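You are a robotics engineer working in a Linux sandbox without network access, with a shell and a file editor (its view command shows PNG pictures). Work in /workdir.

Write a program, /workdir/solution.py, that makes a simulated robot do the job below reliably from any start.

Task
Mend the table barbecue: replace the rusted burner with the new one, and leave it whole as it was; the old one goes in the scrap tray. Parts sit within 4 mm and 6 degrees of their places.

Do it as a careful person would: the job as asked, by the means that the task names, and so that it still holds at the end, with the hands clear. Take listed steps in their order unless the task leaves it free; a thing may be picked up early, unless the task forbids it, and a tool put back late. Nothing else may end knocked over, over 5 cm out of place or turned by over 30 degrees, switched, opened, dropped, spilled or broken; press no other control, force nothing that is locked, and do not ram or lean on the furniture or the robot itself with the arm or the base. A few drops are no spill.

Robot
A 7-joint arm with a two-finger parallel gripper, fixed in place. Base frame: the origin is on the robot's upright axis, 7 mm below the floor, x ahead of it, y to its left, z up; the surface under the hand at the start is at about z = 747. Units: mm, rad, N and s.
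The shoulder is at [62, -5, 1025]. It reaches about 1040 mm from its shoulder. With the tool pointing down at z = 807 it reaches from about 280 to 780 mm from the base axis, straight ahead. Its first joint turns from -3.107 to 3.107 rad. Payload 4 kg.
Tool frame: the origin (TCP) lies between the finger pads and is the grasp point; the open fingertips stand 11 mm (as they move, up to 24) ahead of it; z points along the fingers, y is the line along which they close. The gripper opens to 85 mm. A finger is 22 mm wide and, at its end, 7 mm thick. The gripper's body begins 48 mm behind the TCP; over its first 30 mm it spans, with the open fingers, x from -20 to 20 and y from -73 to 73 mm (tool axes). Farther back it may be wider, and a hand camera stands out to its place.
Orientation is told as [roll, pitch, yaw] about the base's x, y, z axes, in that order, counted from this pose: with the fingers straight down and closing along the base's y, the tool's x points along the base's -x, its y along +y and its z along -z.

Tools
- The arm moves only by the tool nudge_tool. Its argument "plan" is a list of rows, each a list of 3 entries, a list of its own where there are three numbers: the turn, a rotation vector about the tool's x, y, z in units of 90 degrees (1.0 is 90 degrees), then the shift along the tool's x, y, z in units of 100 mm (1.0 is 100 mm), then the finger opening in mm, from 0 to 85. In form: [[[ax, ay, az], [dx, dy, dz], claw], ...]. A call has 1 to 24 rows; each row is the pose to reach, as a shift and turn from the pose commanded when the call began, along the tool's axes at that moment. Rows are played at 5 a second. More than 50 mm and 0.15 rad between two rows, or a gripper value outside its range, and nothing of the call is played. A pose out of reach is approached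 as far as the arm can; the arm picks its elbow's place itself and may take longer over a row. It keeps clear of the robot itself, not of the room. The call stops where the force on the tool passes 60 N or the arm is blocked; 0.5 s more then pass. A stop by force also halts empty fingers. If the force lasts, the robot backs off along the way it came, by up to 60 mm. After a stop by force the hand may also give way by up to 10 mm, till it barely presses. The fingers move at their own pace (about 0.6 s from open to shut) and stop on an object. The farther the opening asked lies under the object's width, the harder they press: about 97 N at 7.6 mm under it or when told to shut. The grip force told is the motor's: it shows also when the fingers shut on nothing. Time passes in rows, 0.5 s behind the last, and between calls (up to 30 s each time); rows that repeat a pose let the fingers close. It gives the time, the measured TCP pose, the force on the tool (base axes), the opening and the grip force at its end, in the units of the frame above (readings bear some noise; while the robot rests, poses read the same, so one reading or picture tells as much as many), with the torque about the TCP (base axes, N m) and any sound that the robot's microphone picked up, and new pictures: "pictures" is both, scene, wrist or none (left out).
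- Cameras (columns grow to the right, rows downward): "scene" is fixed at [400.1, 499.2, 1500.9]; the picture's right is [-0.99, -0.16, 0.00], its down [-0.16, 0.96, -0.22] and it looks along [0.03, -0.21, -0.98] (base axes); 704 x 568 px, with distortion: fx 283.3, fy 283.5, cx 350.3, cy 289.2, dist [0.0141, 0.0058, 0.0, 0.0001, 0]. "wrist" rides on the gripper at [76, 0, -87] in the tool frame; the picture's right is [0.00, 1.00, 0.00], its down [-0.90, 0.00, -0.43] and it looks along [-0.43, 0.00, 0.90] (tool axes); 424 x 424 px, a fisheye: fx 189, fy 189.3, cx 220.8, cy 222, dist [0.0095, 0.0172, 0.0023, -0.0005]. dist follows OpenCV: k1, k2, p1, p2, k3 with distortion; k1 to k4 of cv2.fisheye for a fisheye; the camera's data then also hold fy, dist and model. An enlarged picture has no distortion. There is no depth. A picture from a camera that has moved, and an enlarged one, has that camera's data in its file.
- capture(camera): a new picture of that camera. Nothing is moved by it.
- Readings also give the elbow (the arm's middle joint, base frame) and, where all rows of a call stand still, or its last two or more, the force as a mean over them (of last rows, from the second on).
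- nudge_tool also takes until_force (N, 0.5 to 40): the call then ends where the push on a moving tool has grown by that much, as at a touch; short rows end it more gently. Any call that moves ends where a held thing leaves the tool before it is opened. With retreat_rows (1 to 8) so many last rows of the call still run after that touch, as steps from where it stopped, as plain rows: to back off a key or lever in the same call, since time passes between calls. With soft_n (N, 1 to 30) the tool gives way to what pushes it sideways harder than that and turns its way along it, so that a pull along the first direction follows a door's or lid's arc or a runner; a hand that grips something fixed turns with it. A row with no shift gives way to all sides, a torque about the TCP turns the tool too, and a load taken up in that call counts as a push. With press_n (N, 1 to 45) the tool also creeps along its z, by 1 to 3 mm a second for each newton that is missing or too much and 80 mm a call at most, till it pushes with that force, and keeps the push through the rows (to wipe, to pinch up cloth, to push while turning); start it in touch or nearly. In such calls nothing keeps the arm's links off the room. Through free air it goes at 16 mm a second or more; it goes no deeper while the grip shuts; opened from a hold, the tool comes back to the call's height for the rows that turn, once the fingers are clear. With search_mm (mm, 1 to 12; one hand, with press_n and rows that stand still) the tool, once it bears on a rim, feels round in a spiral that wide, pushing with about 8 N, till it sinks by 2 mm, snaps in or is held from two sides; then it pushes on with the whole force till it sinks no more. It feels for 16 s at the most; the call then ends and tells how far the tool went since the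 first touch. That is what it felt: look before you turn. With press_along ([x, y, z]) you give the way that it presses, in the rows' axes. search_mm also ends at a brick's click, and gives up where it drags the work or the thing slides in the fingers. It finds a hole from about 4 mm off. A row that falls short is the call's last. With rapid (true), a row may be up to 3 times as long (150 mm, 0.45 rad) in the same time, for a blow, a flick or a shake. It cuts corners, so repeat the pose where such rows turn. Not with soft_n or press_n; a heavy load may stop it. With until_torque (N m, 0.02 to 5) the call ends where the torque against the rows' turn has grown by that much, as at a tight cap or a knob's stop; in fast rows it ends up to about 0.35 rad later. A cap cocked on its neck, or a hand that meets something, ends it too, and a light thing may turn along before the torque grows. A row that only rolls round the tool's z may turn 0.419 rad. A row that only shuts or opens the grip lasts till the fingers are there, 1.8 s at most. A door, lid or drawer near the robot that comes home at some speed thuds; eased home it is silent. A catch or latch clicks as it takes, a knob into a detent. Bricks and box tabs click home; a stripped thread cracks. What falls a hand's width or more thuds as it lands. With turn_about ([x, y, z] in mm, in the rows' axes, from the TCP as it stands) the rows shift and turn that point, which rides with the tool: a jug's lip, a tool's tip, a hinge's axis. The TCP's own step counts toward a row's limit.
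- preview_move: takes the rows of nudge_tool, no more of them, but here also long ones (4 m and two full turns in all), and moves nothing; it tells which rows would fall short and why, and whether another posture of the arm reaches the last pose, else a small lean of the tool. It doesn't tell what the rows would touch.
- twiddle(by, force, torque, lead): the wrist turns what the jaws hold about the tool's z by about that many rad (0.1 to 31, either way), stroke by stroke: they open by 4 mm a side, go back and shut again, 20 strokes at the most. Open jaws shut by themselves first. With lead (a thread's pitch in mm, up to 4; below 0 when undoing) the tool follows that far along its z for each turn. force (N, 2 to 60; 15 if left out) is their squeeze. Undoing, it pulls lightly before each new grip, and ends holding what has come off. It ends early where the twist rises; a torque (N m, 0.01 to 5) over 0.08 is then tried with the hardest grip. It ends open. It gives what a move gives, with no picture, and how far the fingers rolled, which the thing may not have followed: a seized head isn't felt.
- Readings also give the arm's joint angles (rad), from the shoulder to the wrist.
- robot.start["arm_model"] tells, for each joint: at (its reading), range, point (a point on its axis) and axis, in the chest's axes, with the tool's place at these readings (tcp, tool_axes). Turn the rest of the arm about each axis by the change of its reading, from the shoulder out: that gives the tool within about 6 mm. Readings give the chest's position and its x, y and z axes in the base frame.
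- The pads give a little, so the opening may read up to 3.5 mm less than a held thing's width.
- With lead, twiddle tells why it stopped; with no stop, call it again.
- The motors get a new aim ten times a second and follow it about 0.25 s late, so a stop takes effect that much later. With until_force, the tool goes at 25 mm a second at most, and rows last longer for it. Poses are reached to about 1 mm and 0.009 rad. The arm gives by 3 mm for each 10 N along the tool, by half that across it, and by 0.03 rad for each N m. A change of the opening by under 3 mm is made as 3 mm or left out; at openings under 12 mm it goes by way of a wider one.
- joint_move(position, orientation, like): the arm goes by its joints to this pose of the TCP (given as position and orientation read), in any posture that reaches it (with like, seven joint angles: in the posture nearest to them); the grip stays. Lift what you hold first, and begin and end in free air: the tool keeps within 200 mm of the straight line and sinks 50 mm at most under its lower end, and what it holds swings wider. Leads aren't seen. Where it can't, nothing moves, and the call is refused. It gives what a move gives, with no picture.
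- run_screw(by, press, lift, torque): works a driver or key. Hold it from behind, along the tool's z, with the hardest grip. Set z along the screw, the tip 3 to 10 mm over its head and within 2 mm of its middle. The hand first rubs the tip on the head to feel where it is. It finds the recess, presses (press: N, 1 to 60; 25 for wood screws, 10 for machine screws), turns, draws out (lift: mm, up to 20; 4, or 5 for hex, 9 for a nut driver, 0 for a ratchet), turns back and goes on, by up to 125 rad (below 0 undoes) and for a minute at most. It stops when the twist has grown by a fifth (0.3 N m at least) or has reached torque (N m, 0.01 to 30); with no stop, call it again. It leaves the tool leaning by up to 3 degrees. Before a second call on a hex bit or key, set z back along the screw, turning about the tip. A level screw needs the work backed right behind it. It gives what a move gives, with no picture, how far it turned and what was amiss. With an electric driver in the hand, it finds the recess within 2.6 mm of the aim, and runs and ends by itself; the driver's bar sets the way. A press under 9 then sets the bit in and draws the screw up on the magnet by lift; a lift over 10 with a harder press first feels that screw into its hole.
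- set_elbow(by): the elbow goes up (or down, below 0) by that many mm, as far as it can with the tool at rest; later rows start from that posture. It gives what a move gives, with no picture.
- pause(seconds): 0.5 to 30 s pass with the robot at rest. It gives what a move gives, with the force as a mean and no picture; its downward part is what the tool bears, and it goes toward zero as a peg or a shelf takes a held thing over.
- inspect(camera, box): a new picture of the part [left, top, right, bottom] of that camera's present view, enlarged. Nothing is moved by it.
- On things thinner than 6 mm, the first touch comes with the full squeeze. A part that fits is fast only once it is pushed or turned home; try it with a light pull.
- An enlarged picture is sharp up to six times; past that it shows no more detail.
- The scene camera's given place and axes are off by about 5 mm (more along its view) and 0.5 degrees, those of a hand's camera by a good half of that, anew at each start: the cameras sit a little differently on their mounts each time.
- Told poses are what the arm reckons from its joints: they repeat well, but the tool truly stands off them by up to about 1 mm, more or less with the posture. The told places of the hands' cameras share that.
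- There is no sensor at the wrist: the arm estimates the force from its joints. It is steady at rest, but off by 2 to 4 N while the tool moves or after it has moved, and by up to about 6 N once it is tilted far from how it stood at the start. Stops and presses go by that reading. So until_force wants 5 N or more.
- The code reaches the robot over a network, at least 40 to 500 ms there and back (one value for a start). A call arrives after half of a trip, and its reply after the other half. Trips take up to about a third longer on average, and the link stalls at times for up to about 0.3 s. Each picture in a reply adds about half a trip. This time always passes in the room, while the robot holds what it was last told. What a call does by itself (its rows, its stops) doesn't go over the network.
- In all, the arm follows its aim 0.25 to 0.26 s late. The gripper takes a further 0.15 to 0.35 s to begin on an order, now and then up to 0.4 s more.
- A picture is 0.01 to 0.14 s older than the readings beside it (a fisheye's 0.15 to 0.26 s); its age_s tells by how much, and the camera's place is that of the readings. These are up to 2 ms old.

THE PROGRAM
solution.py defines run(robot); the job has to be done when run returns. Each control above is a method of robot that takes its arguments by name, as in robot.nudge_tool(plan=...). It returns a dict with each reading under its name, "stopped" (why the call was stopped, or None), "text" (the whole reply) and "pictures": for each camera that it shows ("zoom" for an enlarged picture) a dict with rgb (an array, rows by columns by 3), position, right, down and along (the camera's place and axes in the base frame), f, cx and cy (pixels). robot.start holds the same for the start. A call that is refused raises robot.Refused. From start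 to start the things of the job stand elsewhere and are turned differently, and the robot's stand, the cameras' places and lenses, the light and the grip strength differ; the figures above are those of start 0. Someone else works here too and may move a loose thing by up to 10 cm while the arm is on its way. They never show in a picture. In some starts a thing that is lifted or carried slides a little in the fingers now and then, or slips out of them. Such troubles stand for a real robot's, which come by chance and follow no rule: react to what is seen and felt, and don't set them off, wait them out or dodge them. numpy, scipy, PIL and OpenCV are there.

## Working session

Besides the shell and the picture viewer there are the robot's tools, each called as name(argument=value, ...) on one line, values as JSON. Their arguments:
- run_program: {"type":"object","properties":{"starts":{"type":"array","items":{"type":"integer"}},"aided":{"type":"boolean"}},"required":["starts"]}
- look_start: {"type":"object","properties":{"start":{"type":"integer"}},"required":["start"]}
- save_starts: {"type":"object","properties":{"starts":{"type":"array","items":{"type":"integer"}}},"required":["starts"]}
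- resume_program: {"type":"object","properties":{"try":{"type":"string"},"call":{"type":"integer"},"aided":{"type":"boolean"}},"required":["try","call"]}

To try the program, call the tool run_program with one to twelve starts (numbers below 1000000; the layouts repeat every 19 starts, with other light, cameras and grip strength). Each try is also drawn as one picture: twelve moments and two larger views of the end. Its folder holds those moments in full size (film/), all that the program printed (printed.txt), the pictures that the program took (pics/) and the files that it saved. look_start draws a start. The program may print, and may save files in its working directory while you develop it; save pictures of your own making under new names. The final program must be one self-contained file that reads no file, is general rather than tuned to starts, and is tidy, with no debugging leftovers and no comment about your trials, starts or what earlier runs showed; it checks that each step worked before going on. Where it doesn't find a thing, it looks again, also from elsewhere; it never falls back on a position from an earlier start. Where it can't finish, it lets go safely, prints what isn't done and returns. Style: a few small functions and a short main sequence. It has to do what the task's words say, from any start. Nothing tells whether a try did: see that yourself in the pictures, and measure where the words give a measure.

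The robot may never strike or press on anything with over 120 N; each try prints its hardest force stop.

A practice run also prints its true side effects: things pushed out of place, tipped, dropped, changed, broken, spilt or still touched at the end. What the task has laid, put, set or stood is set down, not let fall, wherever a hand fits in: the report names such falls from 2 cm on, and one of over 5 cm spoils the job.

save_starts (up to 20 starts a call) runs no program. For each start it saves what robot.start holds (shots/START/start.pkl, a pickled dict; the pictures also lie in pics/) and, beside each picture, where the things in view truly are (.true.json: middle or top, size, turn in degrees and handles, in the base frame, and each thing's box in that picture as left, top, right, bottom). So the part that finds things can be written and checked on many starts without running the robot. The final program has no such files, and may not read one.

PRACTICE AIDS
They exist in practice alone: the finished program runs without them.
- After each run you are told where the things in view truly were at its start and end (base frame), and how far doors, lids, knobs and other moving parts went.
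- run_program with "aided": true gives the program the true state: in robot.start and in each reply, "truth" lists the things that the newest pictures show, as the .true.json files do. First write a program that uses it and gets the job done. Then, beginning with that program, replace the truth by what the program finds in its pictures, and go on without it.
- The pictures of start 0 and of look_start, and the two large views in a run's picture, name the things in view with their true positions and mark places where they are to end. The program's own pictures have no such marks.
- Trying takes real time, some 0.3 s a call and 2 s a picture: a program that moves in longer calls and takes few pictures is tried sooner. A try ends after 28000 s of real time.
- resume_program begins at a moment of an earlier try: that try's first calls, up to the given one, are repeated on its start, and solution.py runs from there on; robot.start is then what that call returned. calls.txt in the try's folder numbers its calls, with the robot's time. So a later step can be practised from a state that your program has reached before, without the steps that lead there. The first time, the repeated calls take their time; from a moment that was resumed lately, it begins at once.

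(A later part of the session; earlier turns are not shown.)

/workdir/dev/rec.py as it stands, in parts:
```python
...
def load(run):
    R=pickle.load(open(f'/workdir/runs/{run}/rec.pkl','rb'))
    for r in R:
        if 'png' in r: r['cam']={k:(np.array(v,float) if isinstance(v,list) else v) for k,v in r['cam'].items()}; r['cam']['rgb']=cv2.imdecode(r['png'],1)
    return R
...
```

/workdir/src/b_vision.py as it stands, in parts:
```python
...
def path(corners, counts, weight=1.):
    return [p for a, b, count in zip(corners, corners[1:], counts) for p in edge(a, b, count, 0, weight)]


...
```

```bash
cd /workdir && cat dev/aided3.py && cat dev/P.py
```

```text
import numpy as np, cv2
from scipy.spatial.transform import Rotation as Rot
DOWN=np.diag([-1.,1,-1]); UP=np.array([0,0,1.]); AXIS=np.array([60.,0,0])
def turn(v): return Rot.from_rotvec(v).as_matrix()
def wrap(a): return (a+np.pi)%(2*np.pi)-np.pi
def bearing(p): return np.arctan2(p[1],p[0]-60)
def tips(w): return np.sqrt(57.15**2-(w/2-6)**2)-33
def hand(heading,lean=(0,0,0)): return turn(lean)@turn([0,0,heading+np.pi])@DOWN
LOG=open('log.txt','w')
def say(*a,both=False):
    print(*a,file=LOG,flush=True)
    if both: print(*a)
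class Slip(Exception): pass
class Arm:
    def __init__(s,robot):
        s.robot=robot; s.read(robot.start); s.p=s.at.copy(); s.R=s.axes.copy(); s.claw=85.
        s.lean=np.zeros(3); h=np.arctan2(s.R[1,0],s.R[0,0]); j=robot.start['joint angles'][6]+bearing(s.p); s.heading=j+wrap(h-j)
    def read(s,r):
        s.last=r; s.at=np.array(r['position'],float); s.axes=Rot.from_euler('xyz',r['orientation']).as_matrix()@DOWN
    def move(s,p=None,heading=None,lean=None,claw=None,step=40,**kw):
        p=s.p.copy() if p is None else np.array(p,float)
        if heading is None: heading=s.heading
        elif abs(wrap(heading-s.heading))>.5: heading=bearing(p)+wrap(heading-bearing(p))
        else: heading=s.heading+wrap(heading-s.heading)
        lean=s.lean if lean is None else np.array(lean,float)
        if claw is not None: s.claw=float(claw)
        a=np.r_[s.p,s.heading,s.lean]; b=np.r_[p,heading,lean]
        n=int(max(np.linalg.norm((b-a)[:3])/step,np.linalg.norm((b-a)[3:])/.12))+1
        way=np.linspace(a,b,n+1)
        for i in range(0,n,24):
            part=way[i+1:i+25]
            rows=[[list(Rot.from_matrix(s.R.T@hand(w[3],w[4:])).as_rotvec()/(np.pi/2)),list(s.R.T@(w[:3]-s.p)/100),s.claw] for w in part]
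            s.read(s.robot.nudge_tool(plan=rows,pictures='none',**kw))
            w=part[-1]
            if s.last['stopped']:
                d=(b-a)[:3]; k=np.clip((s.at-a[:3])@d/(d@d+1e-9),0,1); w=a+k*(b-a)
            s.p,s.heading,s.lean=w[:3].copy(),w[3],w[4:].copy(); s.R=hand(w[3],w[4:])
            if np.linalg.norm(s.last['contact_force'])<4.5:
                e=s.at-s.p; f=Rot.from_matrix(s.R.T@s.axes).as_rotvec()
                if np.linalg.norm(e)>3 or np.linalg.norm(f)>.03: say('OFF',s.last['t'],e.round(1),f.round(2),s.last['joint angles'],s.last['text'][:150],both=True)
                s.p+=e*(1 if np.linalg.norm(e)>1.5 else .4); s.R=s.R@turn(f*(1 if np.linalg.norm(f)>.02 else .3))
            if s.last['stopped']:
                if 'changed by as much' not in s.last['stopped']: say('STOP',s.last['t'],s.last['stopped'][:70],both=True)
                if 'left the tool' in s.last['stopped'] and s.claw<20: raise Slip()
                return False
        return True
    def wiggle(s,force,along,n,about):
        ax=s.R.T@UP
        rows=[[list(ax*x/(np.pi/2)),[0,0,0],s.claw] for x in ([.13,0,-.13,0]*5+[0,0])]
        s.read(s.robot.nudge_tool(plan=rows,pictures='none',press_n=force,press_along=list(-ax*along),turn_about=list(about)))
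        s.p[2]=s.at[2]
        if s.last['stopped']: say('wiggle',s.last['stopped'][:90],both=True)
    def grip(s,w):
        s.move(claw=w); return s.last['opening']

import pickle
def project(c,P):
    d=np.asarray(P,float)-c['position']; x,y,z=d@c['right'],d@c['down'],d@c['along']
    r=np.hypot(x,y)+1e-9; t=np.arctan2(r,z); k=c['dist']; td=t*(1+k[0]*t**2+k[1]*t**4)
    return np.array([c['cx']+c['f']*x/r*td,c['cy']+c['f']*y/r*td])
def run(robot):
    REC=[]
    try: job(robot,REC)
    finally: pickle.dump(REC,open('rec.pkl','wb'))
def job(robot,REC):
    a=Arm(robot)
    T=robot.start['truth']; g=[np.array(t['centre']) for t in T if t['name']=='wire grate']; G=[t for t in T if t['name']=='wire grate'][0]
    s=G['size'][1]/261; c=(g[0]+g[1])/2; d=g[1]-g[0]; yaw=np.arctan2(d[1],d[0]); yaw=np.radians(G['yaw'])+wrap(2*(yaw-np.radians(G['yaw'])))/4
    TB=c+[0,0,15.6*s]; RB=turn([0,0,yaw]); h=yaw+np.pi/2
    B=lambda x,y,z,dz=0:TB+RB@[x,y,z]*s+[0,0,dz]
    loc=lambda p:(RB.T@(np.array(p)-TB)/s)
    cam={}
    def shot(tag,P=None,half=45):
        if P is None: r=robot.capture(camera='wrist'); c=r['pictures']['wrist']; cam.update(c)
        else:
            u,v=np.clip(project(cam,P),half,424-half); r=robot.inspect(camera='wrist',box=[int(u-half),int(v-half),int(u+half),int(v+half)]); c=r['pictures']['zoom']
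        REC.append(dict(tag=tag,truth=r.get('truth'),at=a.at,axes=a.axes,opening=a.last['opening'],TB=TB,yaw=yaw,s=s,cam={k:c[k] for k in c if k!='rgb'},png=cv2.imencode('.png',c['rgb'])[1]))
        return r['truth']
    def near(name,p,tag):
        ts=[t for t in shot(tag) if t['name']==name]
        return min(ts,key=lambda t:np.linalg.norm(t['centre']-p)) if ts else None
    def log(tag,name=None):
        l=a.last; x=''; t=None
        if name:
            t=near(name,a.at,tag)
            if t: x=f"inhand {(a.axes.T@(t['centre']-a.at)).round(0)} tilt {t['tilt']} yaw {round(np.degrees(wrap(np.radians(t['yaw'])-yaw)))} B {loc(t['centre']).round(0)}"
        say(tag,l['t'],loc(a.at).round(0),'F',(RB.T@l['contact_force']).round(0),'M',(RB.T@l['moment']).round(1),'o',l['opening'],'S' if l['stopped'] else '',x)
        return t
    def take(p,hd,w,tag,name,lean=(0,0,0)):
        z=hand(hd,lean)[:,2]
        a.move(p-z*35,hd,lean,claw=w); a.move(p,step=8,until_force=10); log('at '+tag); a.grip(0); log('took '+tag,name)
    def put(p,w,tag,name,gap=18,back=0):
        z=a.R[:,2]
        a.move(p-z*gap,step=15,until_force=12); t=log('over '+tag,name)
        if t and name!='burner pin':
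            off=t['centre']-a.at-back*a.axes[:,0]; off[2]=0
            if 2.5<np.linalg.norm(off)<30: say('SLID',tag,off.round(0),t['tilt'],both=True); p=p-off; a.move(p-z*gap)
        a.move(p+z*.5,step=4,until_force=7); log('put '+tag); a.grip(w); a.move(a.p-z*45,step=15); log('left '+tag,name)
    def carry(p,z,hd=None,lean=None):
        if a.p[2]<z: a.move([*a.p[:2],z],step=20)
        a.move([*p[:2],z],hd,lean,step=30)
    def view(P,hd,lean,dist):
        R=hand(hd,lean); p=P-R@[-.25,0,.97]*dist-R@[76,0,-87]
        while np.linalg.norm(p-R[:,2]*310-[60,0,1025])>705: p[:2]+=(AXIS-p)[:2]*.01
        a.move(p,hd,lean)
    zg=tips(29)-8; zt=tips(56*s)-8; zb=24-8
    carry(B(0,0,0),max(a.p[2],TB[2]+170),h)
    view(B(0,0,0),h,[0,0,0],270); shot('overview')
    for i,(dh,ln,x) in enumerate([(0,(.4,0,0),20),(1.3,(.1,.4,0),20),(-1.3,(.1,-.4,0),20)]):
        view(B(x,0,0),h+dh,RB@ln,225); shot('cal%d'%i); say('cal',loc(a.at).round(0),(a.at-a.p).round(1),a.last['joint angles'])
    carry(B(280,0,0),B(0,0,110)[2],h,[0,0,0]); shot('side')
    def fetch(name,guess,w,dz,tag,high,back=0,h=h):
        for k in range(3):
            carry(guess-back*hand(h)[:,0],B(0,0,high)[2],h if k==0 else None,[0,0,0]); t=log('see '+tag,name)
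            ts=[t for t in REC[-1]['truth'] if t['name']==name and np.linalg.norm(loc(t['centre'])-[-90,0,-16 if 'grate' in name else -35])>7]
            t=min(ts,key=lambda t:np.linalg.norm(t['centre']-guess)); c=np.array(t['centre'])
            if np.linalg.norm((c-guess)[:2])<15: break
            say('MOVED',tag,loc(c).round(0),t['tilt'],both=True); guess=c
        th=np.radians(t['yaw']+90); th=h+wrap(2*(th-h))/2
        take(c+UP*dz-back*hand(th)[:,0],th,w,tag,name)
        if a.last['opening']<5: raise Slip()
    def retry(f,name):
        for k in range(3):
            try: return f(k)
            except Slip:
                robot.pause(seconds=1); t=log('slipped',name); a.grip(40); a.move(a.p+UP*20); say('SLIP',f.__name__,loc(a.at).round(0),t and (loc(t['centre']).round(0),t['tilt'],round(np.degrees(wrap(np.radians(t['yaw'])-yaw)))),both=True)
    def grate_off(k): fetch('wire grate',B(90,0,-16),40*s,zg+4.2*s,'grate',55); carry(B(-88,0,0),B(0,0,50)[2],h); put(B(-88,0,1.6,zg),40*s,'grate','wire grate')
    def tent_off(k): fetch('flame tent',B(90,0,-35),70*s,zt-11*s,'tent',55,58*s); carry(B(-200,0,0),B(0,0,45)[2],h-np.pi/2); put(B(-200,0,4.1,zt),70*s,'tent','flame tent',back=58*s)
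    C=np.sqrt(.5); Ls=np.cross(UP,-RB[:,1])*np.pi/4; Rs=hand(h,Ls); G=np.array([11,0,tips(14)])-7.5*np.array([C,0,C]); seat=B(90,96,-48.5)
    tt=yaw-np.radians(70); Lt=np.cross(UP,[np.cos(tt),np.sin(tt),0])*np.pi/4; Rt=hand(tt,Lt); park=B(-182,0,-128.6,7.5)+RB@[-120,-70,0]
    J=lambda:(a.last['joint angles'],a.last['elbow'])
    def pin_off(k):
        if k: return
        carry(B(90,40,0),B(0,0,65)[2],h); p=seat-Rs@G
        a.move(p-Rs[:,2]*90,h,Ls,claw=24); log('see pin','burner pin'); say(*J()); take(p,h,24,'pin','burner pin',Ls); z0=a.at[2]
        for i in range(8):
            a.wiggle(12,-1,6,G); log('wiggle')
            if a.at[2]>z0+17: break
        say('pin wiggles',i+1,both=True)
        a.move(p+UP*30,step=10); log('pulled','burner pin'); shot('pulled z',a.at+a.axes@[-5,0,30],35)
        a.move(B(90,20,70)); a.move(B(-100,-120,70),h+2); say(*J()); p=park-Rt@G; a.move([*p[:2],B(0,0,70)[2]],tt,Lt); say(*J())
        a.move(p+UP*15,until_force=12); log('over pin','burner pin'); say(*J(),both=True); a.move(p-UP*2,step=3,until_force=5); log('pin down'); a.move(a.p+UP*.5); a.grip(24); a.move(a.p+UP*30,step=10); log('left pin','burner pin'); a.move(a.p+UP*60-Rt[:,2]*30); robot.pause(seconds=10); log('left pin','burner pin')
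        return True
    def pin_in(k):
        if k: return
        t=near('burner pin',a.at,'see pin2'); say(t,both=True); c=np.array(t['centre'],float); d=np.array([np.cos(tt),np.sin(tt),0]); c+=d*13*s; c[2]=park[2]-.5
        p=c-Rt@G; a.move(p+UP*15); a.move(p-UP*3,step=3,until_force=5); log('at pin2'); a.move(a.p+UP*(.7+(tips(14)-tips(24))*C)); a.grip(0); log('took pin2','burner pin')
        a.move([*a.p[:2],B(0,0,70)[2]]); a.move(B(-100,-120,70),h+2,Ls); a.move(B(90,20,70),h); p=seat-Rs@G; a.move(p+UP*30); t=log('above','burner pin'); shot('above z',a.at+a.axes@[-5,0,30],35)
        p[:2]+=(B(90,96,0)-t['centre'])[:2]*.7
        for n,(dx,dy) in enumerate(((0,0),(0,1.5),(0,-1.5),(1.5,0),(-1.5,0))):
            q=p+RB@[dx,dy,0]; a.move(q+UP*22); a.move(q+UP*8,step=2,until_force=7); log('probe')
            if a.at[2]<q[2]+15: break
        for i in range(5):
            z0=a.at[2]; a.wiggle(18,1,6,G); log('wiggle')
            if a.at[2]>z0-.3: break
        say('probes',n+1,'wiggles',i+1,both=True)
        log('pinned','burner pin'); a.move(a.at); a.grip(24); a.move(a.p-Rs[:,2]*60,step=15); log('left pin2','burner pin'); a.move(B(90,30,60),h,[0,0,0])
    def old_out(k):
        fetch('rusted burner',B(90,-8,-68),36,zb,'old',85)
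        if k==0: a.move(B(90,12,-68.3,zb),step=4,until_force=20); log('slid'); a.move(B(90,12,-50,zb),step=6,until_force=10); a.move(B(90,1,-36,zb),step=6,until_force=10); log('free','rusted burner')
        elif loc(a.at)[0]<180: a.move(a.p+UP*15,step=6,until_force=10); a.move(B(90,1,-36,zb),h,step=6,until_force=10); log('free','rusted burner')
        carry(B(200,0,0),B(0,0,55)[2]); carry(B(330,0,0),B(0,0,55)[2])
        for k in range(2):
            t=near('scrap tray',a.at,'tray'); th=np.radians(t['yaw']+90); th=h+wrap(2*(th-h))/2; p=np.array([*t['centre'][:2],t['foot_top_z'][0]+4+9.5*s+zb]); say('tray',loc(t['centre']).round(0),t['yaw'])
            carry(p,a.p[2],th)
        put(p,36,'old','rusted burner',45)
    def new_in(k):
        carry(B(280,0,0),B(0,0,70)[2],h)
        for k in range(7):
            ts=[t for t in shot('see new') if t['name']=='burner' and np.linalg.norm(loc(t['centre'])-[-90,-9,-69])>9]; t=ts[0]
            c=np.array(t['centre']); say('new',loc(c).round(0),t['yaw'],t['tilt']); th=np.radians(t['yaw']+90)
            if np.linalg.norm((c-a.p)[:2])>35 or abs(wrap(th-a.heading))>.1: carry(c,B(0,0,70)[2],th); continue
            gap=(loc(c)[0]-182.3)*s
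            if gap>68.5 or gap<0: break
            ax=np.array([np.cos(th),np.sin(th),0]); c=c+ax*(40 if ax@RB[:,0]>0 else -80); gap2=(loc(c)[0]-182.3)*s
            ax*=np.sign(ax@RB[:,1]); phi=max(0,np.arctan2(65,92)-np.arcsin((gap2-2.5)/np.hypot(65,92))); lean=ax*phi; r=9.5*s; w=2*r+5; e=min(7,(r-(w/2+7)*np.sin(phi))/np.cos(phi))
            z=hand(th,lean)[:,2]; p=c-z*(tips(w)-e); say('drag',round(gap),round(gap2),round(np.degrees(phi)),round(e,1),both=True)
            a.move(p-z*170,th,lean,claw=w); a.move(p-z*35,step=20,until_force=12); log('over drag','burner'); a.move(p+z*3,step=4,until_force=6); log('at drag'); a.move(a.p-z*.7); a.grip(2*r-2.5); log('took drag','burner')
            a.move(a.p+RB[:,0]*(73-gap),step=10,until_force=15); log('dragged','burner'); a.grip(w+2); a.move(a.p-z*40); a.move(a.p+UP*30); a.move([*a.p[:2],B(0,0,70)[2]],None,[0,0,0])
        else: return
        a.move(c+UP*(zb+60),th,claw=30,step=20,until_force=12); log('low new','burner')
        take(c+UP*(zb+.5),th,30,'new','burner'); say(a.last['joint angles'])
        if a.last['opening']<5: raise Slip()
        carry(a.p,B(0,0,55)[2]); carry(B(90,0,0),B(0,0,55)[2],h); t=log('above new','burner'); off=t['centre']-a.at; off[2]=0
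        if np.linalg.norm(off)>30: off*=0
        a.move(B(90,0,-36,zb)-off,step=15,until_force=10); log('in')
        a.move(B(90,11,-50,zb)-off,step=6,until_force=10); a.move(B(90,11,-68.6,zb)-off,step=4,until_force=7); log('down','burner')
        a.move(B(90,-8.6,-68.4,zb)-off,step=4,until_force=12); log('on','burner'); a.grip(36); a.move(a.p+UP*45,step=15); log('left new','burner'); shot('left new z',B(90,96,-66),30)
    def tent_in(k): fetch('flame tent',B(-142,0,15),70*s,zt-11*s,'tent2',75,58*s,h-np.pi/2); carry(B(90,-58,0),B(0,0,45)[2],h); put(B(90,-58,-46.3,zt),70*s,'tent2','flame tent',back=58*s)
    def grate_in(k): fetch('wire grate',B(-88,0,-3),40*s,zg+4.2*s,'grate2',60); carry(B(90,0,0),B(0,0,50)[2],h); put(B(90,0,-11.4,zg),40*s,'grate2','wire grate')
    retry(grate_off,'wire grate'); retry(tent_off,'flame tent'); ok=retry(pin_off,'burner pin')
    if ok: retry(pin_in,'burner pin')
    a.move(B(160,-30,170))
    print('END',*[f"{t['name'].split()[-1]}{loc(t['centre']).round(0).astype(int)}{t['tilt']}" for t in shot('end') if 'size' in t and 'centre' in t and loc(t['centre'])[0]>-40 and t['name']!='leaflet'])
import sys,time,pickle,json; sys.path.insert(0,'/workdir/dev')
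for f in ('a_base','b_vision'): exec(open(f'/workdir/src/{f}.py').read())
from rec import load,mont
np.set_printoptions(linewidth=200,suppress=True,precision=2)
RUNS='018_start0 018_start2 019_start5 019_start7 020_start1 020_start3 020_start4 020_start6 020_start8 020_start9 020_start11 020_start12 021_start13'.split()
def diff(A,B):
    D=inv(A)@B; s=norm(D[:3,0]); return np.r_[D[:3,3]*norm(A[:3,0]),np.degrees(Rotation.from_matrix(D[:3,:3]/s).as_rotvec()),100*(s-1)]
def draw(part,view,T,col=(0,255,0),im=None,k=1):
    im=cv2.resize(np.uint8(np.clip(view.rgb,0,255)),None,fx=k,fy=k,interpolation=cv2.INTER_CUBIC) if im is None else im
    p=part.probes; P=p[:,:3]@T[:3,:3].T+T[:3,3]; D=p[:,3:6]@T[:3,:3].T; n=np.cross(P-view.frame[:3,3],D); n/=norm(n,axis=1)[:,None]; P=P+n*p[:,6:7]*norm(T[:3,0])
    for u,v,w in zip(*view.project(P),p[:,7]): cv2.circle(im,(int(((u+.5)*k-.5)*16),int(((v+.5)*k-.5)*16)),14,col if w>0 else (255,0,255),-1,cv2.LINE_AA,4)
    return im
GT={n:G@np.diag([1.0017]*3+[1]) for n,G in pickle.load(open('/workdir/dev/gt.pkl','rb')).items()}
def gt(run): return GT[int(run.split('start')[1])%19]
def whiteof(cam,G):
    v=View(cam); P=np.random.default_rng(0).uniform(-1,1,(500,3))*[150,100,0]@G[:3,:3].T+G[:3,3]; u,w=v.project(P); return v.rgb[w.astype(int),u.astype(int)].mean(0)
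CAL=pickle.load(open('/workdir/dev/cal.pkl','rb'))
_L={}
def recs(run):
    if run not in _L: _L[run]=load(run)
    return _L[run]
def vw(run,r):
    white,T,M=CAL[run]; return View(r['cam'],white,M,r['opening'] if r['cam'].get('model')=='fisheye' else None,pose(r['at'],r['axes']))
def get(run,tag): return [r for r in recs(run) if r['tag']==tag]
def tpose(run,t,off=(0,0,0)):
    s=norm(gt(run)[:3,0]); return pose(t['centre'],turn([0,0,np.radians(t['yaw'])])*s)@pose(off)
def tr(r,name,p=None):
    ts=[t for t in r['truth'] if t['name']==name]
    return min(ts,key=lambda t:norm(np.array(t['centre'])-(r['at'] if p is None else p))) if ts else None
def ortho(v,T,x0,x1,y0,y1,k=4):
    xs,ys=np.meshgrid(np.arange(x0,x1,1/k),np.arange(y1,y0,-1/k)); P=points(T,np.c_[xs.ravel(),ys.ravel(),0*xs.ravel()]); u,w=v.project(P)
    return cv2.remap(v.rgb,u.reshape(xs.shape),w.reshape(xs.shape),cv2.INTER_CUBIC)
```

```bash
cd /workdir && cat dev/t3.py dev/t2.py dev/rec.py dev/t.py; ls runs | tail -20; ls runs/021_start13 runs/021_start13/*|head -60
```

```text
from P import *
import collections
PARTS={'grate':(GRID,'wire grate',(0,0,4.2)),'tent':(ROOF,'flame tent',(0,0,-11)),'old':(RUST,'rusted burner',(0,0,0)),'new':(STEEL,'burner',(0,0,0))}
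key=sys.argv[1]; part,name,off=PARTS[key]; tags=sys.argv[2].split(','); spread=np.array(eval(sys.argv[3])); tries=int(sys.argv[4])
rng=np.random.default_rng(1); ims=[];L=[]
for tag in tags:
    E=[];Q=[];t0=time.time()
    for run in RUNS+['021_start2','021_start6']:
        for r in get(run,tag.split('+')[-1])[-1:]:
            ts=[t for t in r['truth'] if t['name']==name and norm(point(inv(gt(run)),*t['centre'])-[-90,{'grate':0,'tent':0}.get(key,-9),{'grate':-15.6,'tent':-35}.get(key,-69)])>6]
            if not ts: continue
            box=CAL[run][1]
            def pen(poses):
                x,y,z=np.moveaxis((inv(box)@poses)[:,:3,:3]@part.probes[::3,:3].T+(inv(box)@poses)[:,:3,3:],1,0)
                g=np.where((abs(x)>182)|(abs(y)>137),-132,np.where((x<-3)|(x>179)|(abs(y)>134),-5,-98))
                return (z<g).mean(1)
            t=ts[0]; v=vw(run,r); G=tpose(run,t,off)
            T,q=locate(part,[v]+[vw(run,get(run,x)[0]) for x in tag.split('+')[:-1]],G@offsets(np.r_[rng.uniform(-.8,.8,6)*spread*[1,1,.3,.2,.1,1 if spread[5]<3 else 1],0,0][None])[0],spread,tries,penalty=pen)
            d=diff(G,T)
            if key in('grate','tent') and abs(d[5])>90: d=diff(G,T@pose(axes=turn(Z*np.pi)))
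            bad=norm(d[:3])>5 or abs(d[5])>2
            if bad and len(ims)<6 or t['tilt']>1 and len(sys.argv)>5: print('   ',run,tag,d[:6].round(1),round(q,2),'at truth',rate(part,v,G[None],1.5).round(2),t['tilt'])
            if not bad and t['tilt']<=1: E.append(d[:6]);Q.append(q)
            if bad: ims.append(draw(part,v,T)); L.append(run+tag)
    if E: print(tag,len(E),'bad',len(ims),'mean',np.mean(E,0).round(1),'sd',np.std(E,0).round(1),'score',np.min(Q).round(2),np.mean(Q).round(2),'t',round((time.time()-t0)/len(E),2))
if ims: mont(ims[:12],L,4,1,f'/workdir/pics/{key}.png')
from P import *
for tags,touch in ((('overview','side','see grate'),0),(('overview','side','see grate'),1),(('overview','cal1','cal2','see grate'),1),(('overview','cal0','cal1','cal2','side','see grate'),0),(('overview','cal0','cal1','cal2','side','see grate'),1)):
    E=[];CAL={}
    for run in RUNS+['021_start2','021_start6']:
        R=load(run); G=gt(run); white=whiteof(R[0]['cam'],G); rs=[r for r in [[r for r in R if r['tag']==t][:1] for t in tags] for r in r]
        mk=lambda M:[View(r['cam'],white,M,r['opening'],pose(r['at'],r['axes'])) for r in rs]
        M=find_mount(mk(np.eye(4))); V=mk(M)
        T,q=locate(RIM,V,G@offsets(np.array([[8,-6,5,0,0,.03,.03]]))[0],[20,20,20,0,0,.08,.1],4000)
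        if touch: T[2,3]=G[2,3]
        T,N=fit_rim(V,T,[10,10,0 if touch else 10,.05,.05],.004); M=M@N; V=mk(M)
        if touch and len(tags)==3: print(run.ljust(12),diff(G,T)[[0,1,2,5,6]],'mount',diff(np.eye(4),M)[:6],round(q,2),np.array([rate(RIM,v,T[None],2)[0] for v in V]))
        CAL[run]=(white,T,M); E.append(diff(G,T))
    print(tags,touch,np.mean(E,0),np.std(E,0))
    pickle.dump(CAL,open('/workdir/dev/cal.pkl','wb'))
import pickle,numpy as np,cv2,sys
from PIL import Image,ImageDraw
def load(run):
    R=pickle.load(open(f'/workdir/runs/{run}/rec.pkl','rb'))
    for r in R:
        if 'png' in r: r['cam']={k:(np.array(v,float) if isinstance(v,list) else v) for k,v in r['cam'].items()}; r['cam']['rgb']=cv2.imdecode(r['png'],1)
    return R
def mont(ims,labels,cols=5,k=.9,out='/workdir/pics/a.png'):
    ims=[Image.fromarray(np.uint8(np.clip(i,0,255))) for i in ims]; ims=[i.resize((int(i.width*k),int(i.height*k)),Image.LANCZOS).convert('RGB') for i in ims]
    w=max(i.width for i in ims);h=max(i.height for i in ims); W=Image.new('RGB',(w*cols,h*((len(ims)+cols-1)//cols)))
    for j,(im,f) in enumerate(zip(ims,labels)):
        ImageDraw.Draw(im).text((2,2),str(f),fill=(255,255,0)); W.paste(im,(w*(j%cols),h*(j//cols)))
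    W.save(out)
if __name__=='__main__':
    ims=[];L=[]
    for run in sys.argv[1].split(','):
        R=load(run)
        for i,r in enumerate(R):
            if 'png' in r and any(r['tag']==t or t==str(i) or (t[-1]=='*' and r['tag'].startswith(t[:-1])) for t in sys.argv[2].split(',')): ims.append(r['cam']['rgb']); L.append(f"{run} {i} {r['tag']}")
    mont(ims,L,int(sys.argv[3]) if len(sys.argv)>3 else 5,float(sys.argv[4]) if len(sys.argv)>4 else .9)
from P import *
ims=[]
C=np.sqrt(.5); tips=lambda w:np.sqrt(57.15**2-(w/2-6)**2)-33
for run in ('021_start2','021_start6','021_start13'):
    s=norm(gt(run)[:3,0]); Rg=np.array([[0,C,-C],[1,0,0],[0,-C,-C]]).T; Rg[:,1]=np.cross(Rg[:,2],Rg[:,0])
    g=pose(np.array([0,5.5,-7.3])*s,Rg)@pose([-11,0,-tips(14)]); held=inv(g)@np.diag([s,s,s,1])
    for tag in ('took pin','pulled','pulled z','above','above z','pinned'):
      for r in get(run,tag)[:1]:
        v=View(r['cam'],*CAL[run][::2]); G=pose(r['at'],r['axes'])@held
        T,q=locate(KNOB,[v],G,[1.5,2,8,.2,0,0],800,.8); t=tr(r,'burner pin')
        print(run,tag.ljust(9),diff(G,T)[:4].round(1),round(q,2),'tip',(point(inv(G),*point(T,0,-31,0))).round(1),'truth c',(point(inv(G),*t['centre'])+[0,9,0]).round(1),t['tilt'])
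        if run!='021_start13' and tag in('pulled','above z'):
            im=draw(KNOB,v,T,k=5 if tag=='pulled' else 1); l=v.layers(golden,.6)[...,0]*255
            if tag=='pulled': im=im[1000:1424,890:1314]; l=cv2.resize(l,None,fx=5,fy=5)[1000:1424,890:1314]
            ims+=[im,l]
    r=get(run,'left pin')[-1]; t=tr(r,'burner pin'); v=vw(run,r); G=CAL[run][1]@pose((-300,-60,-121.6))
    T,q=locate(PEG,[v],G,[110,110,3,0,0,3.2],40000); print('lying',(point(T,0,-9,0)-t['centre']).round(1),np.degrees(np.arctan2(T[1,1],T[0,1])).round(),np.degrees(np.arctan2(r['axes'][1,0],r['axes'][0,0])).round(),round(q,2))
    for r in get(run,'side'):
        v=vw(run,r); t=tr(r,'scrap tray'); T,q=locate(BOWL,[v],CAL[run][1]@pose((390,0,-128.6)),[110,110,0,0,0,.5,.15,.15],5000,3)
        print('tray',(point(T)-t['centre'])[:2].round(1),np.degrees(np.arctan2(T[1,0],T[0,0])).round()-t['yaw'],(norm(T[:3,:2],axis=0)*[112,292]).round(),t['size'],round(q,2))
mont(ims,range(8),4,1)
018_start0
018_start2
019_start0
019_start1
019_start3
019_start5
019_start7
019_start9
020_start1
020_start11
020_start12
020_start3
020_start4
020_start6
020_start8
020_start9
021_start13
021_start14
021_start2
021_start6
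runs/021_start13/calls.txt
runs/021_start13/film.png
runs/021_start13/log.txt
runs/021_start13/printed.txt
runs/021_start13/rec.pkl
runs/021_start13/solution.py

runs/021_start13:
calls.txt
film
film.png
log.txt
pics
printed.txt
rec.pkl
solution.py

runs/021_start13/film:
00_0s.png
01_6s.png
02_19s.png
03_25s.png
04_31s.png
05_41s.png
06_47s.png
07_60s.png
08_67s.png
09_73s.png
10_89s.png
11_91s.png

runs/021_start13/pics:
000_scene.json
000_scene.png
000_wrist.json
000_wrist.png
005_wrist.json
005_wrist.png
007_wrist.json
007_wrist.png
010_wrist.json
010_wrist.png
013_wrist.json
013_wrist.png
015_wrist.json
015_wrist.png
018_wrist.json
018_wrist.png
023_wrist.json
023_wrist.png
028_wrist.json
028_wrist.png
032_wrist.json
032_wrist.png
035_wrist.json
035_wrist.png
040_wrist.json
040_wrist.png
045_wrist.json
045_wrist.png
```

View /workdir/start0/pics/000_scene.png

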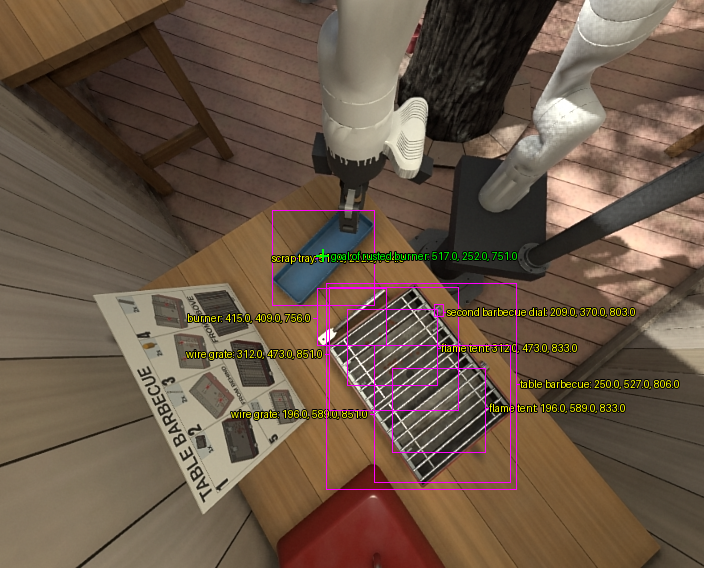

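```bash
cd /workdir && python3 -c "
import sys; sys.path.insert(0,'dev')
from rec import load
for r in ('020_start1','021_start2'): print([x['tag'] for x in load(r)])
"; python3 dev/rec.py 021_start2 "overview,side,see grate,left grate,see tent,see pin,took pin,left pin,above,left pin2" 4 .9; cat runs/021_start2/log.txt | cut -c1-190
```

```text
['overview', 'cal0', 'cal1', 'cal2', 'side', 'see grate', 'took grate', 'over grate', 'left grate', 'see tent', 'took tent', 'over tent', 'left tent', 'see pin', 'see pin z', 'took pin', 'pulled', 'pulled z', 'over pin', 'over pin z', 'left pin', 'left pin z', 'see old', 'took old', 'free', 'tray', 'tray', 'over old', 'left old', 'see new', 'low new', 'took new', 'above new', 'down', 'on', 'left new', 'left new z', 'see pin2', 'see pin2 z', 'took pin2', 'high', 'high z', 'above', 'above z', 'pinned', 'left pin2', 'left pin2 z', 'see tent2', 'slipped', 'see tent2', 'took tent2', 'slipped', 'see tent2', 'took tent2', 'over tent2', 'left tent2', 'see grate2', 'took grate2', 'over grate2', 'left grate2', 'end']
['overview', 'cal0', 'cal1', 'cal2', 'side', 'see grate', 'took grate', 'over grate', 'left grate', 'see tent', 'took tent', 'over tent', 'left tent', 'see pin', 'took pin', 'pulled', 'pulled z', 'over pin', 'left pin', 'left pin', 'see pin2', 'took pin2', 'above', 'above z', 'pinned', 'left pin2', 'end']
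cal [ 21. -74. 121.] [ 0.5 -0.3 -0. ] [1.648, 0.363, -0.056, 1.758, 0.456, 0.801, -1.141]
cal [ 93. -19. 120.] [-0.   0.  -0.1] [0.639, 0.51, -0.728, 1.682, 0.01, 0.801, 0.876]
cal [-53. -19. 119.] [-0.1 -0.  -0.4] [1.798, 0.944, 0.251, 0.698, 0.155, 1.731, -2.075]
see grate 25.2 [91.  0. 55.] F [ 0.  1. -1.] M [-0.2  0.1 -0.1] o 85.1  inhand [-0. -1. 66.] tilt 0 yaw 0 B [ 90.   0. -16.]
at grate 29.7 [90.  0.  6.] F [-0. -0. -1.] M [-0.1 -0.2  0.1] o 37.1  
took grate 31.1 [90.  0.  6.] F [-1.  0. -1.] M [ 0.3 -0.2  0. ] o 26.9  inhand [-0.  0. 20.] tilt 0 yaw 0 B [ 90.   0. -16.]
over grate 36.7 [-88.   0.  37.] F [-1.  0. -6.] M [-0.2 -0.1  0.1] o 26.9  inhand [ 0.  0. 20.] tilt 0 yaw 0 B [-87.   1.  15.]
put grate 39.0 [-88.  -0.  19.] F [-0.  1. -3.] M [-0.4 -0.2 -0. ] o 26.9  
left grate 42.0 [-88.   1.  66.] F [-1. -1. -0.] M [ 0.1 -0.1  0. ] o 37.1  inhand [-1.  0. 65.] tilt 0 yaw 0 B [-88.  -0.  -3.]
see tent 44.5 [ 90. -59.  55.] F [ 0.  1. -1.] M [-0.2  0.2 -0. ] o 37.1  inhand [55.  0. 85.] tilt 0 yaw 0 B [ 90.   0. -36.]
at tent 48.9 [ 90. -59. -34.] F [-0.  1. -0.] M [-0.1  0.1  0. ] o 65.9  
took tent 50.8 [ 90. -58. -34.] F [-0.  1. -0.] M [-0.2  0.1  0. ] o 52.5  inhand [55. -0.  1.] tilt 0 yaw 0 B [ 90.   0. -36.]
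over tent 58.0 [-200.    0.   36.] F [-0.  1. -1.] M [-0.1  0.1 -0.1] o 52.5  inhand [55.  0.  1.] tilt 0 yaw -90 B [-141.   -0.   36.]
put tent 60.2 [-200.    1.   17.] F [ 1.  0. -1.] M [-0.   0.1  0. ] o 52.5  
left tent 64.1 [-200.    0.   66.] F [-0. -0. -1.] M [ 0.1 -0.  -0. ] o 65.3  inhand [55. -0. 47.] tilt 0 yaw -90 B [-140.    0.   15.]
see pin 73.7 [90. 10. 30.] F [ 0. -1. -3.] M [0.1 0.  0.2] o 24.3  inhand [ -3.   0. 119.] tilt 0 yaw 0 B [ 90.  98. -63.]
[0.916, 0.859, -1.061, 2.119, 1.89, 1.229, -2.248] [258.0, 245.2, 1304.1]
at pin 77.7 [ 90.  77. -40.] F [-0. -1. -2.] M [ 0.1 -0.2  0.2] o 24.0  
took pin 79.2 [ 90.  78. -39.] F [-0. -1. -2.] M [ 0.2 -0.   0.2] o 13.1  inhand [-3.  0. 29.] tilt 0 yaw 0 B [ 90.  98. -63.]
wiggle 84.9 [ 90.  78. -37.] F [  2.  -2. -13.] M [-0.1 -0.   0.3] o 13.1  
wiggle 90.1 [ 90.  78. -36.] F [  2.   0. -12.] M [-0.1  0.   0.3] o 13.1  
wiggle 95.3 [ 90.  78. -34.] F [ -1.  -1. -12.] M [-0.1 -0.1 -0.1] o 13.1  
wiggle 100.5 [ 89.  78. -10.] F [ 0.  1. -3.] M [0.  0.  0.2] o 13.1  
pin wiggles 4
pulled 101.5 [90. 78. -6.] F [ 0.  0. -3.] M [-0.1 -0.   0.2] o 13.1  inhand [-4. -0. 28.] tilt 1 yaw 1 B [ 90.  96. -31.]
[1.517, 0.836, -0.969, 1.784, 1.538, 1.415, -0.262] [84.8, 308.0, 1310.9]
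[1.663, 1.035, -0.937, 1.283, 1.665, 1.241, 1.407] [34.9, 358.1, 1243.9]
over pin 118.3 [-307.  -84.  -86.] F [ 0. -1. -3.] M [ 0.2 -0.   0.1] o 13.1  inhand [-3.  0. 29.] tilt 89 yaw -160 B [-316.  -62. -105.]
[1.698, 1.244, -0.82, 1.333, 1.868, 1.147, 1.157] [16.9, 395.1, 1164.0]
pin down 120.8 [-308.  -84. -103.] F [-2. -2.  1.] M [ 0.2 -0.  -0.1] o 13.1  
left pin 124.8 [-307.  -84.  -71.] F [-1. -0. -3.] M [ 0.1  0.1 -0. ] o 24.0  inhand [18. -3. 50.] tilt 90 yaw -160 B [-312.  -60. -123.]
left pin 126.7 [-299. -105.   16.] F [-0. -0. -3.] M [0.2 0.  0. ] o 24.0  inhand [ 60.  -4. 122.] tilt 90 yaw -160 B [-312.  -60. -123.]
{'name': 'burner pin', 'centre': [-132.0, 722.0, 742.0], 'size': [13.0, 13.0, 41.0], 'yaw': 158.0, 'tilt': 90, 'foot_top_z': [734.0, 751.0]}
at pin2 142.3 [-304.  -82. -103.] F [ 0. -1. -0.] M [0.  0.  0.1] o 24.0 S 
took pin2 144.8 [-304.  -81. -102.] F [-0. -1. -2.] M [ 0.1  0.  -0.1] o 12.8  inhand [-1. -0. 29.] tilt 90 yaw -160 B [-312.  -60. -123.]
above 157.1 [90. 77. -6.] F [ 1. -0. -3.] M [0.2 0.1 0.2] o 12.8  inhand [-4.  0. 30.] tilt 0 yaw -26 B [ 90.  97. -32.]
probe 161.4 [ 90.  76. -26.] F [ 1. -3.  4.] M [0.1 0.1 0.1] o 12.8  
wiggle 166.6 [ 89.  78. -39.] F [ 2. -6. 18.] M [ 0.6 -0.2 -0. ] o 12.8  
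wiggle 171.8 [ 89.  78. -39.] F [ 3. -5. 18.] M [ 0.6 -0.1  0.1] o 12.8  
wiggle 177.1 [ 90.  78. -39.] F [ 2. -5. 18.] M [ 0.4 -0.1 -0.1] o 12.8  
probes 1 wiggles 3
pinned 177.1 [ 90.  78. -39.] F [ 2. -5. 18.] M [ 0.4 -0.1 -0.1] o 12.8  inhand [-3.  0. 29.] tilt 1 yaw -27 B [ 90.  98. -63.]
OFF 182.7 [  1.4   0.6 -12.6] [ 0.   -0.03 -0.01] [0.956, 0.878, -0.906, 2.063, 1.93, 1.093, -2.255] t: 182.7
position: [206.3, 536.2, 849.4]
orientation: [0.003, 0.754, -2.295]
contact_force: [-0.5, 0.1, -2.6]
moment: [0.12, -0.11, 0.09]
opening: 23.
left pin2 182.7 [90. 34. -8.] F [-0. -0. -3.] M [ 0.2 -0.   0.1] o 23.7  inhand [ 8. -0. 78.] tilt 1 yaw -27 B [ 90.  98. -63.]
```

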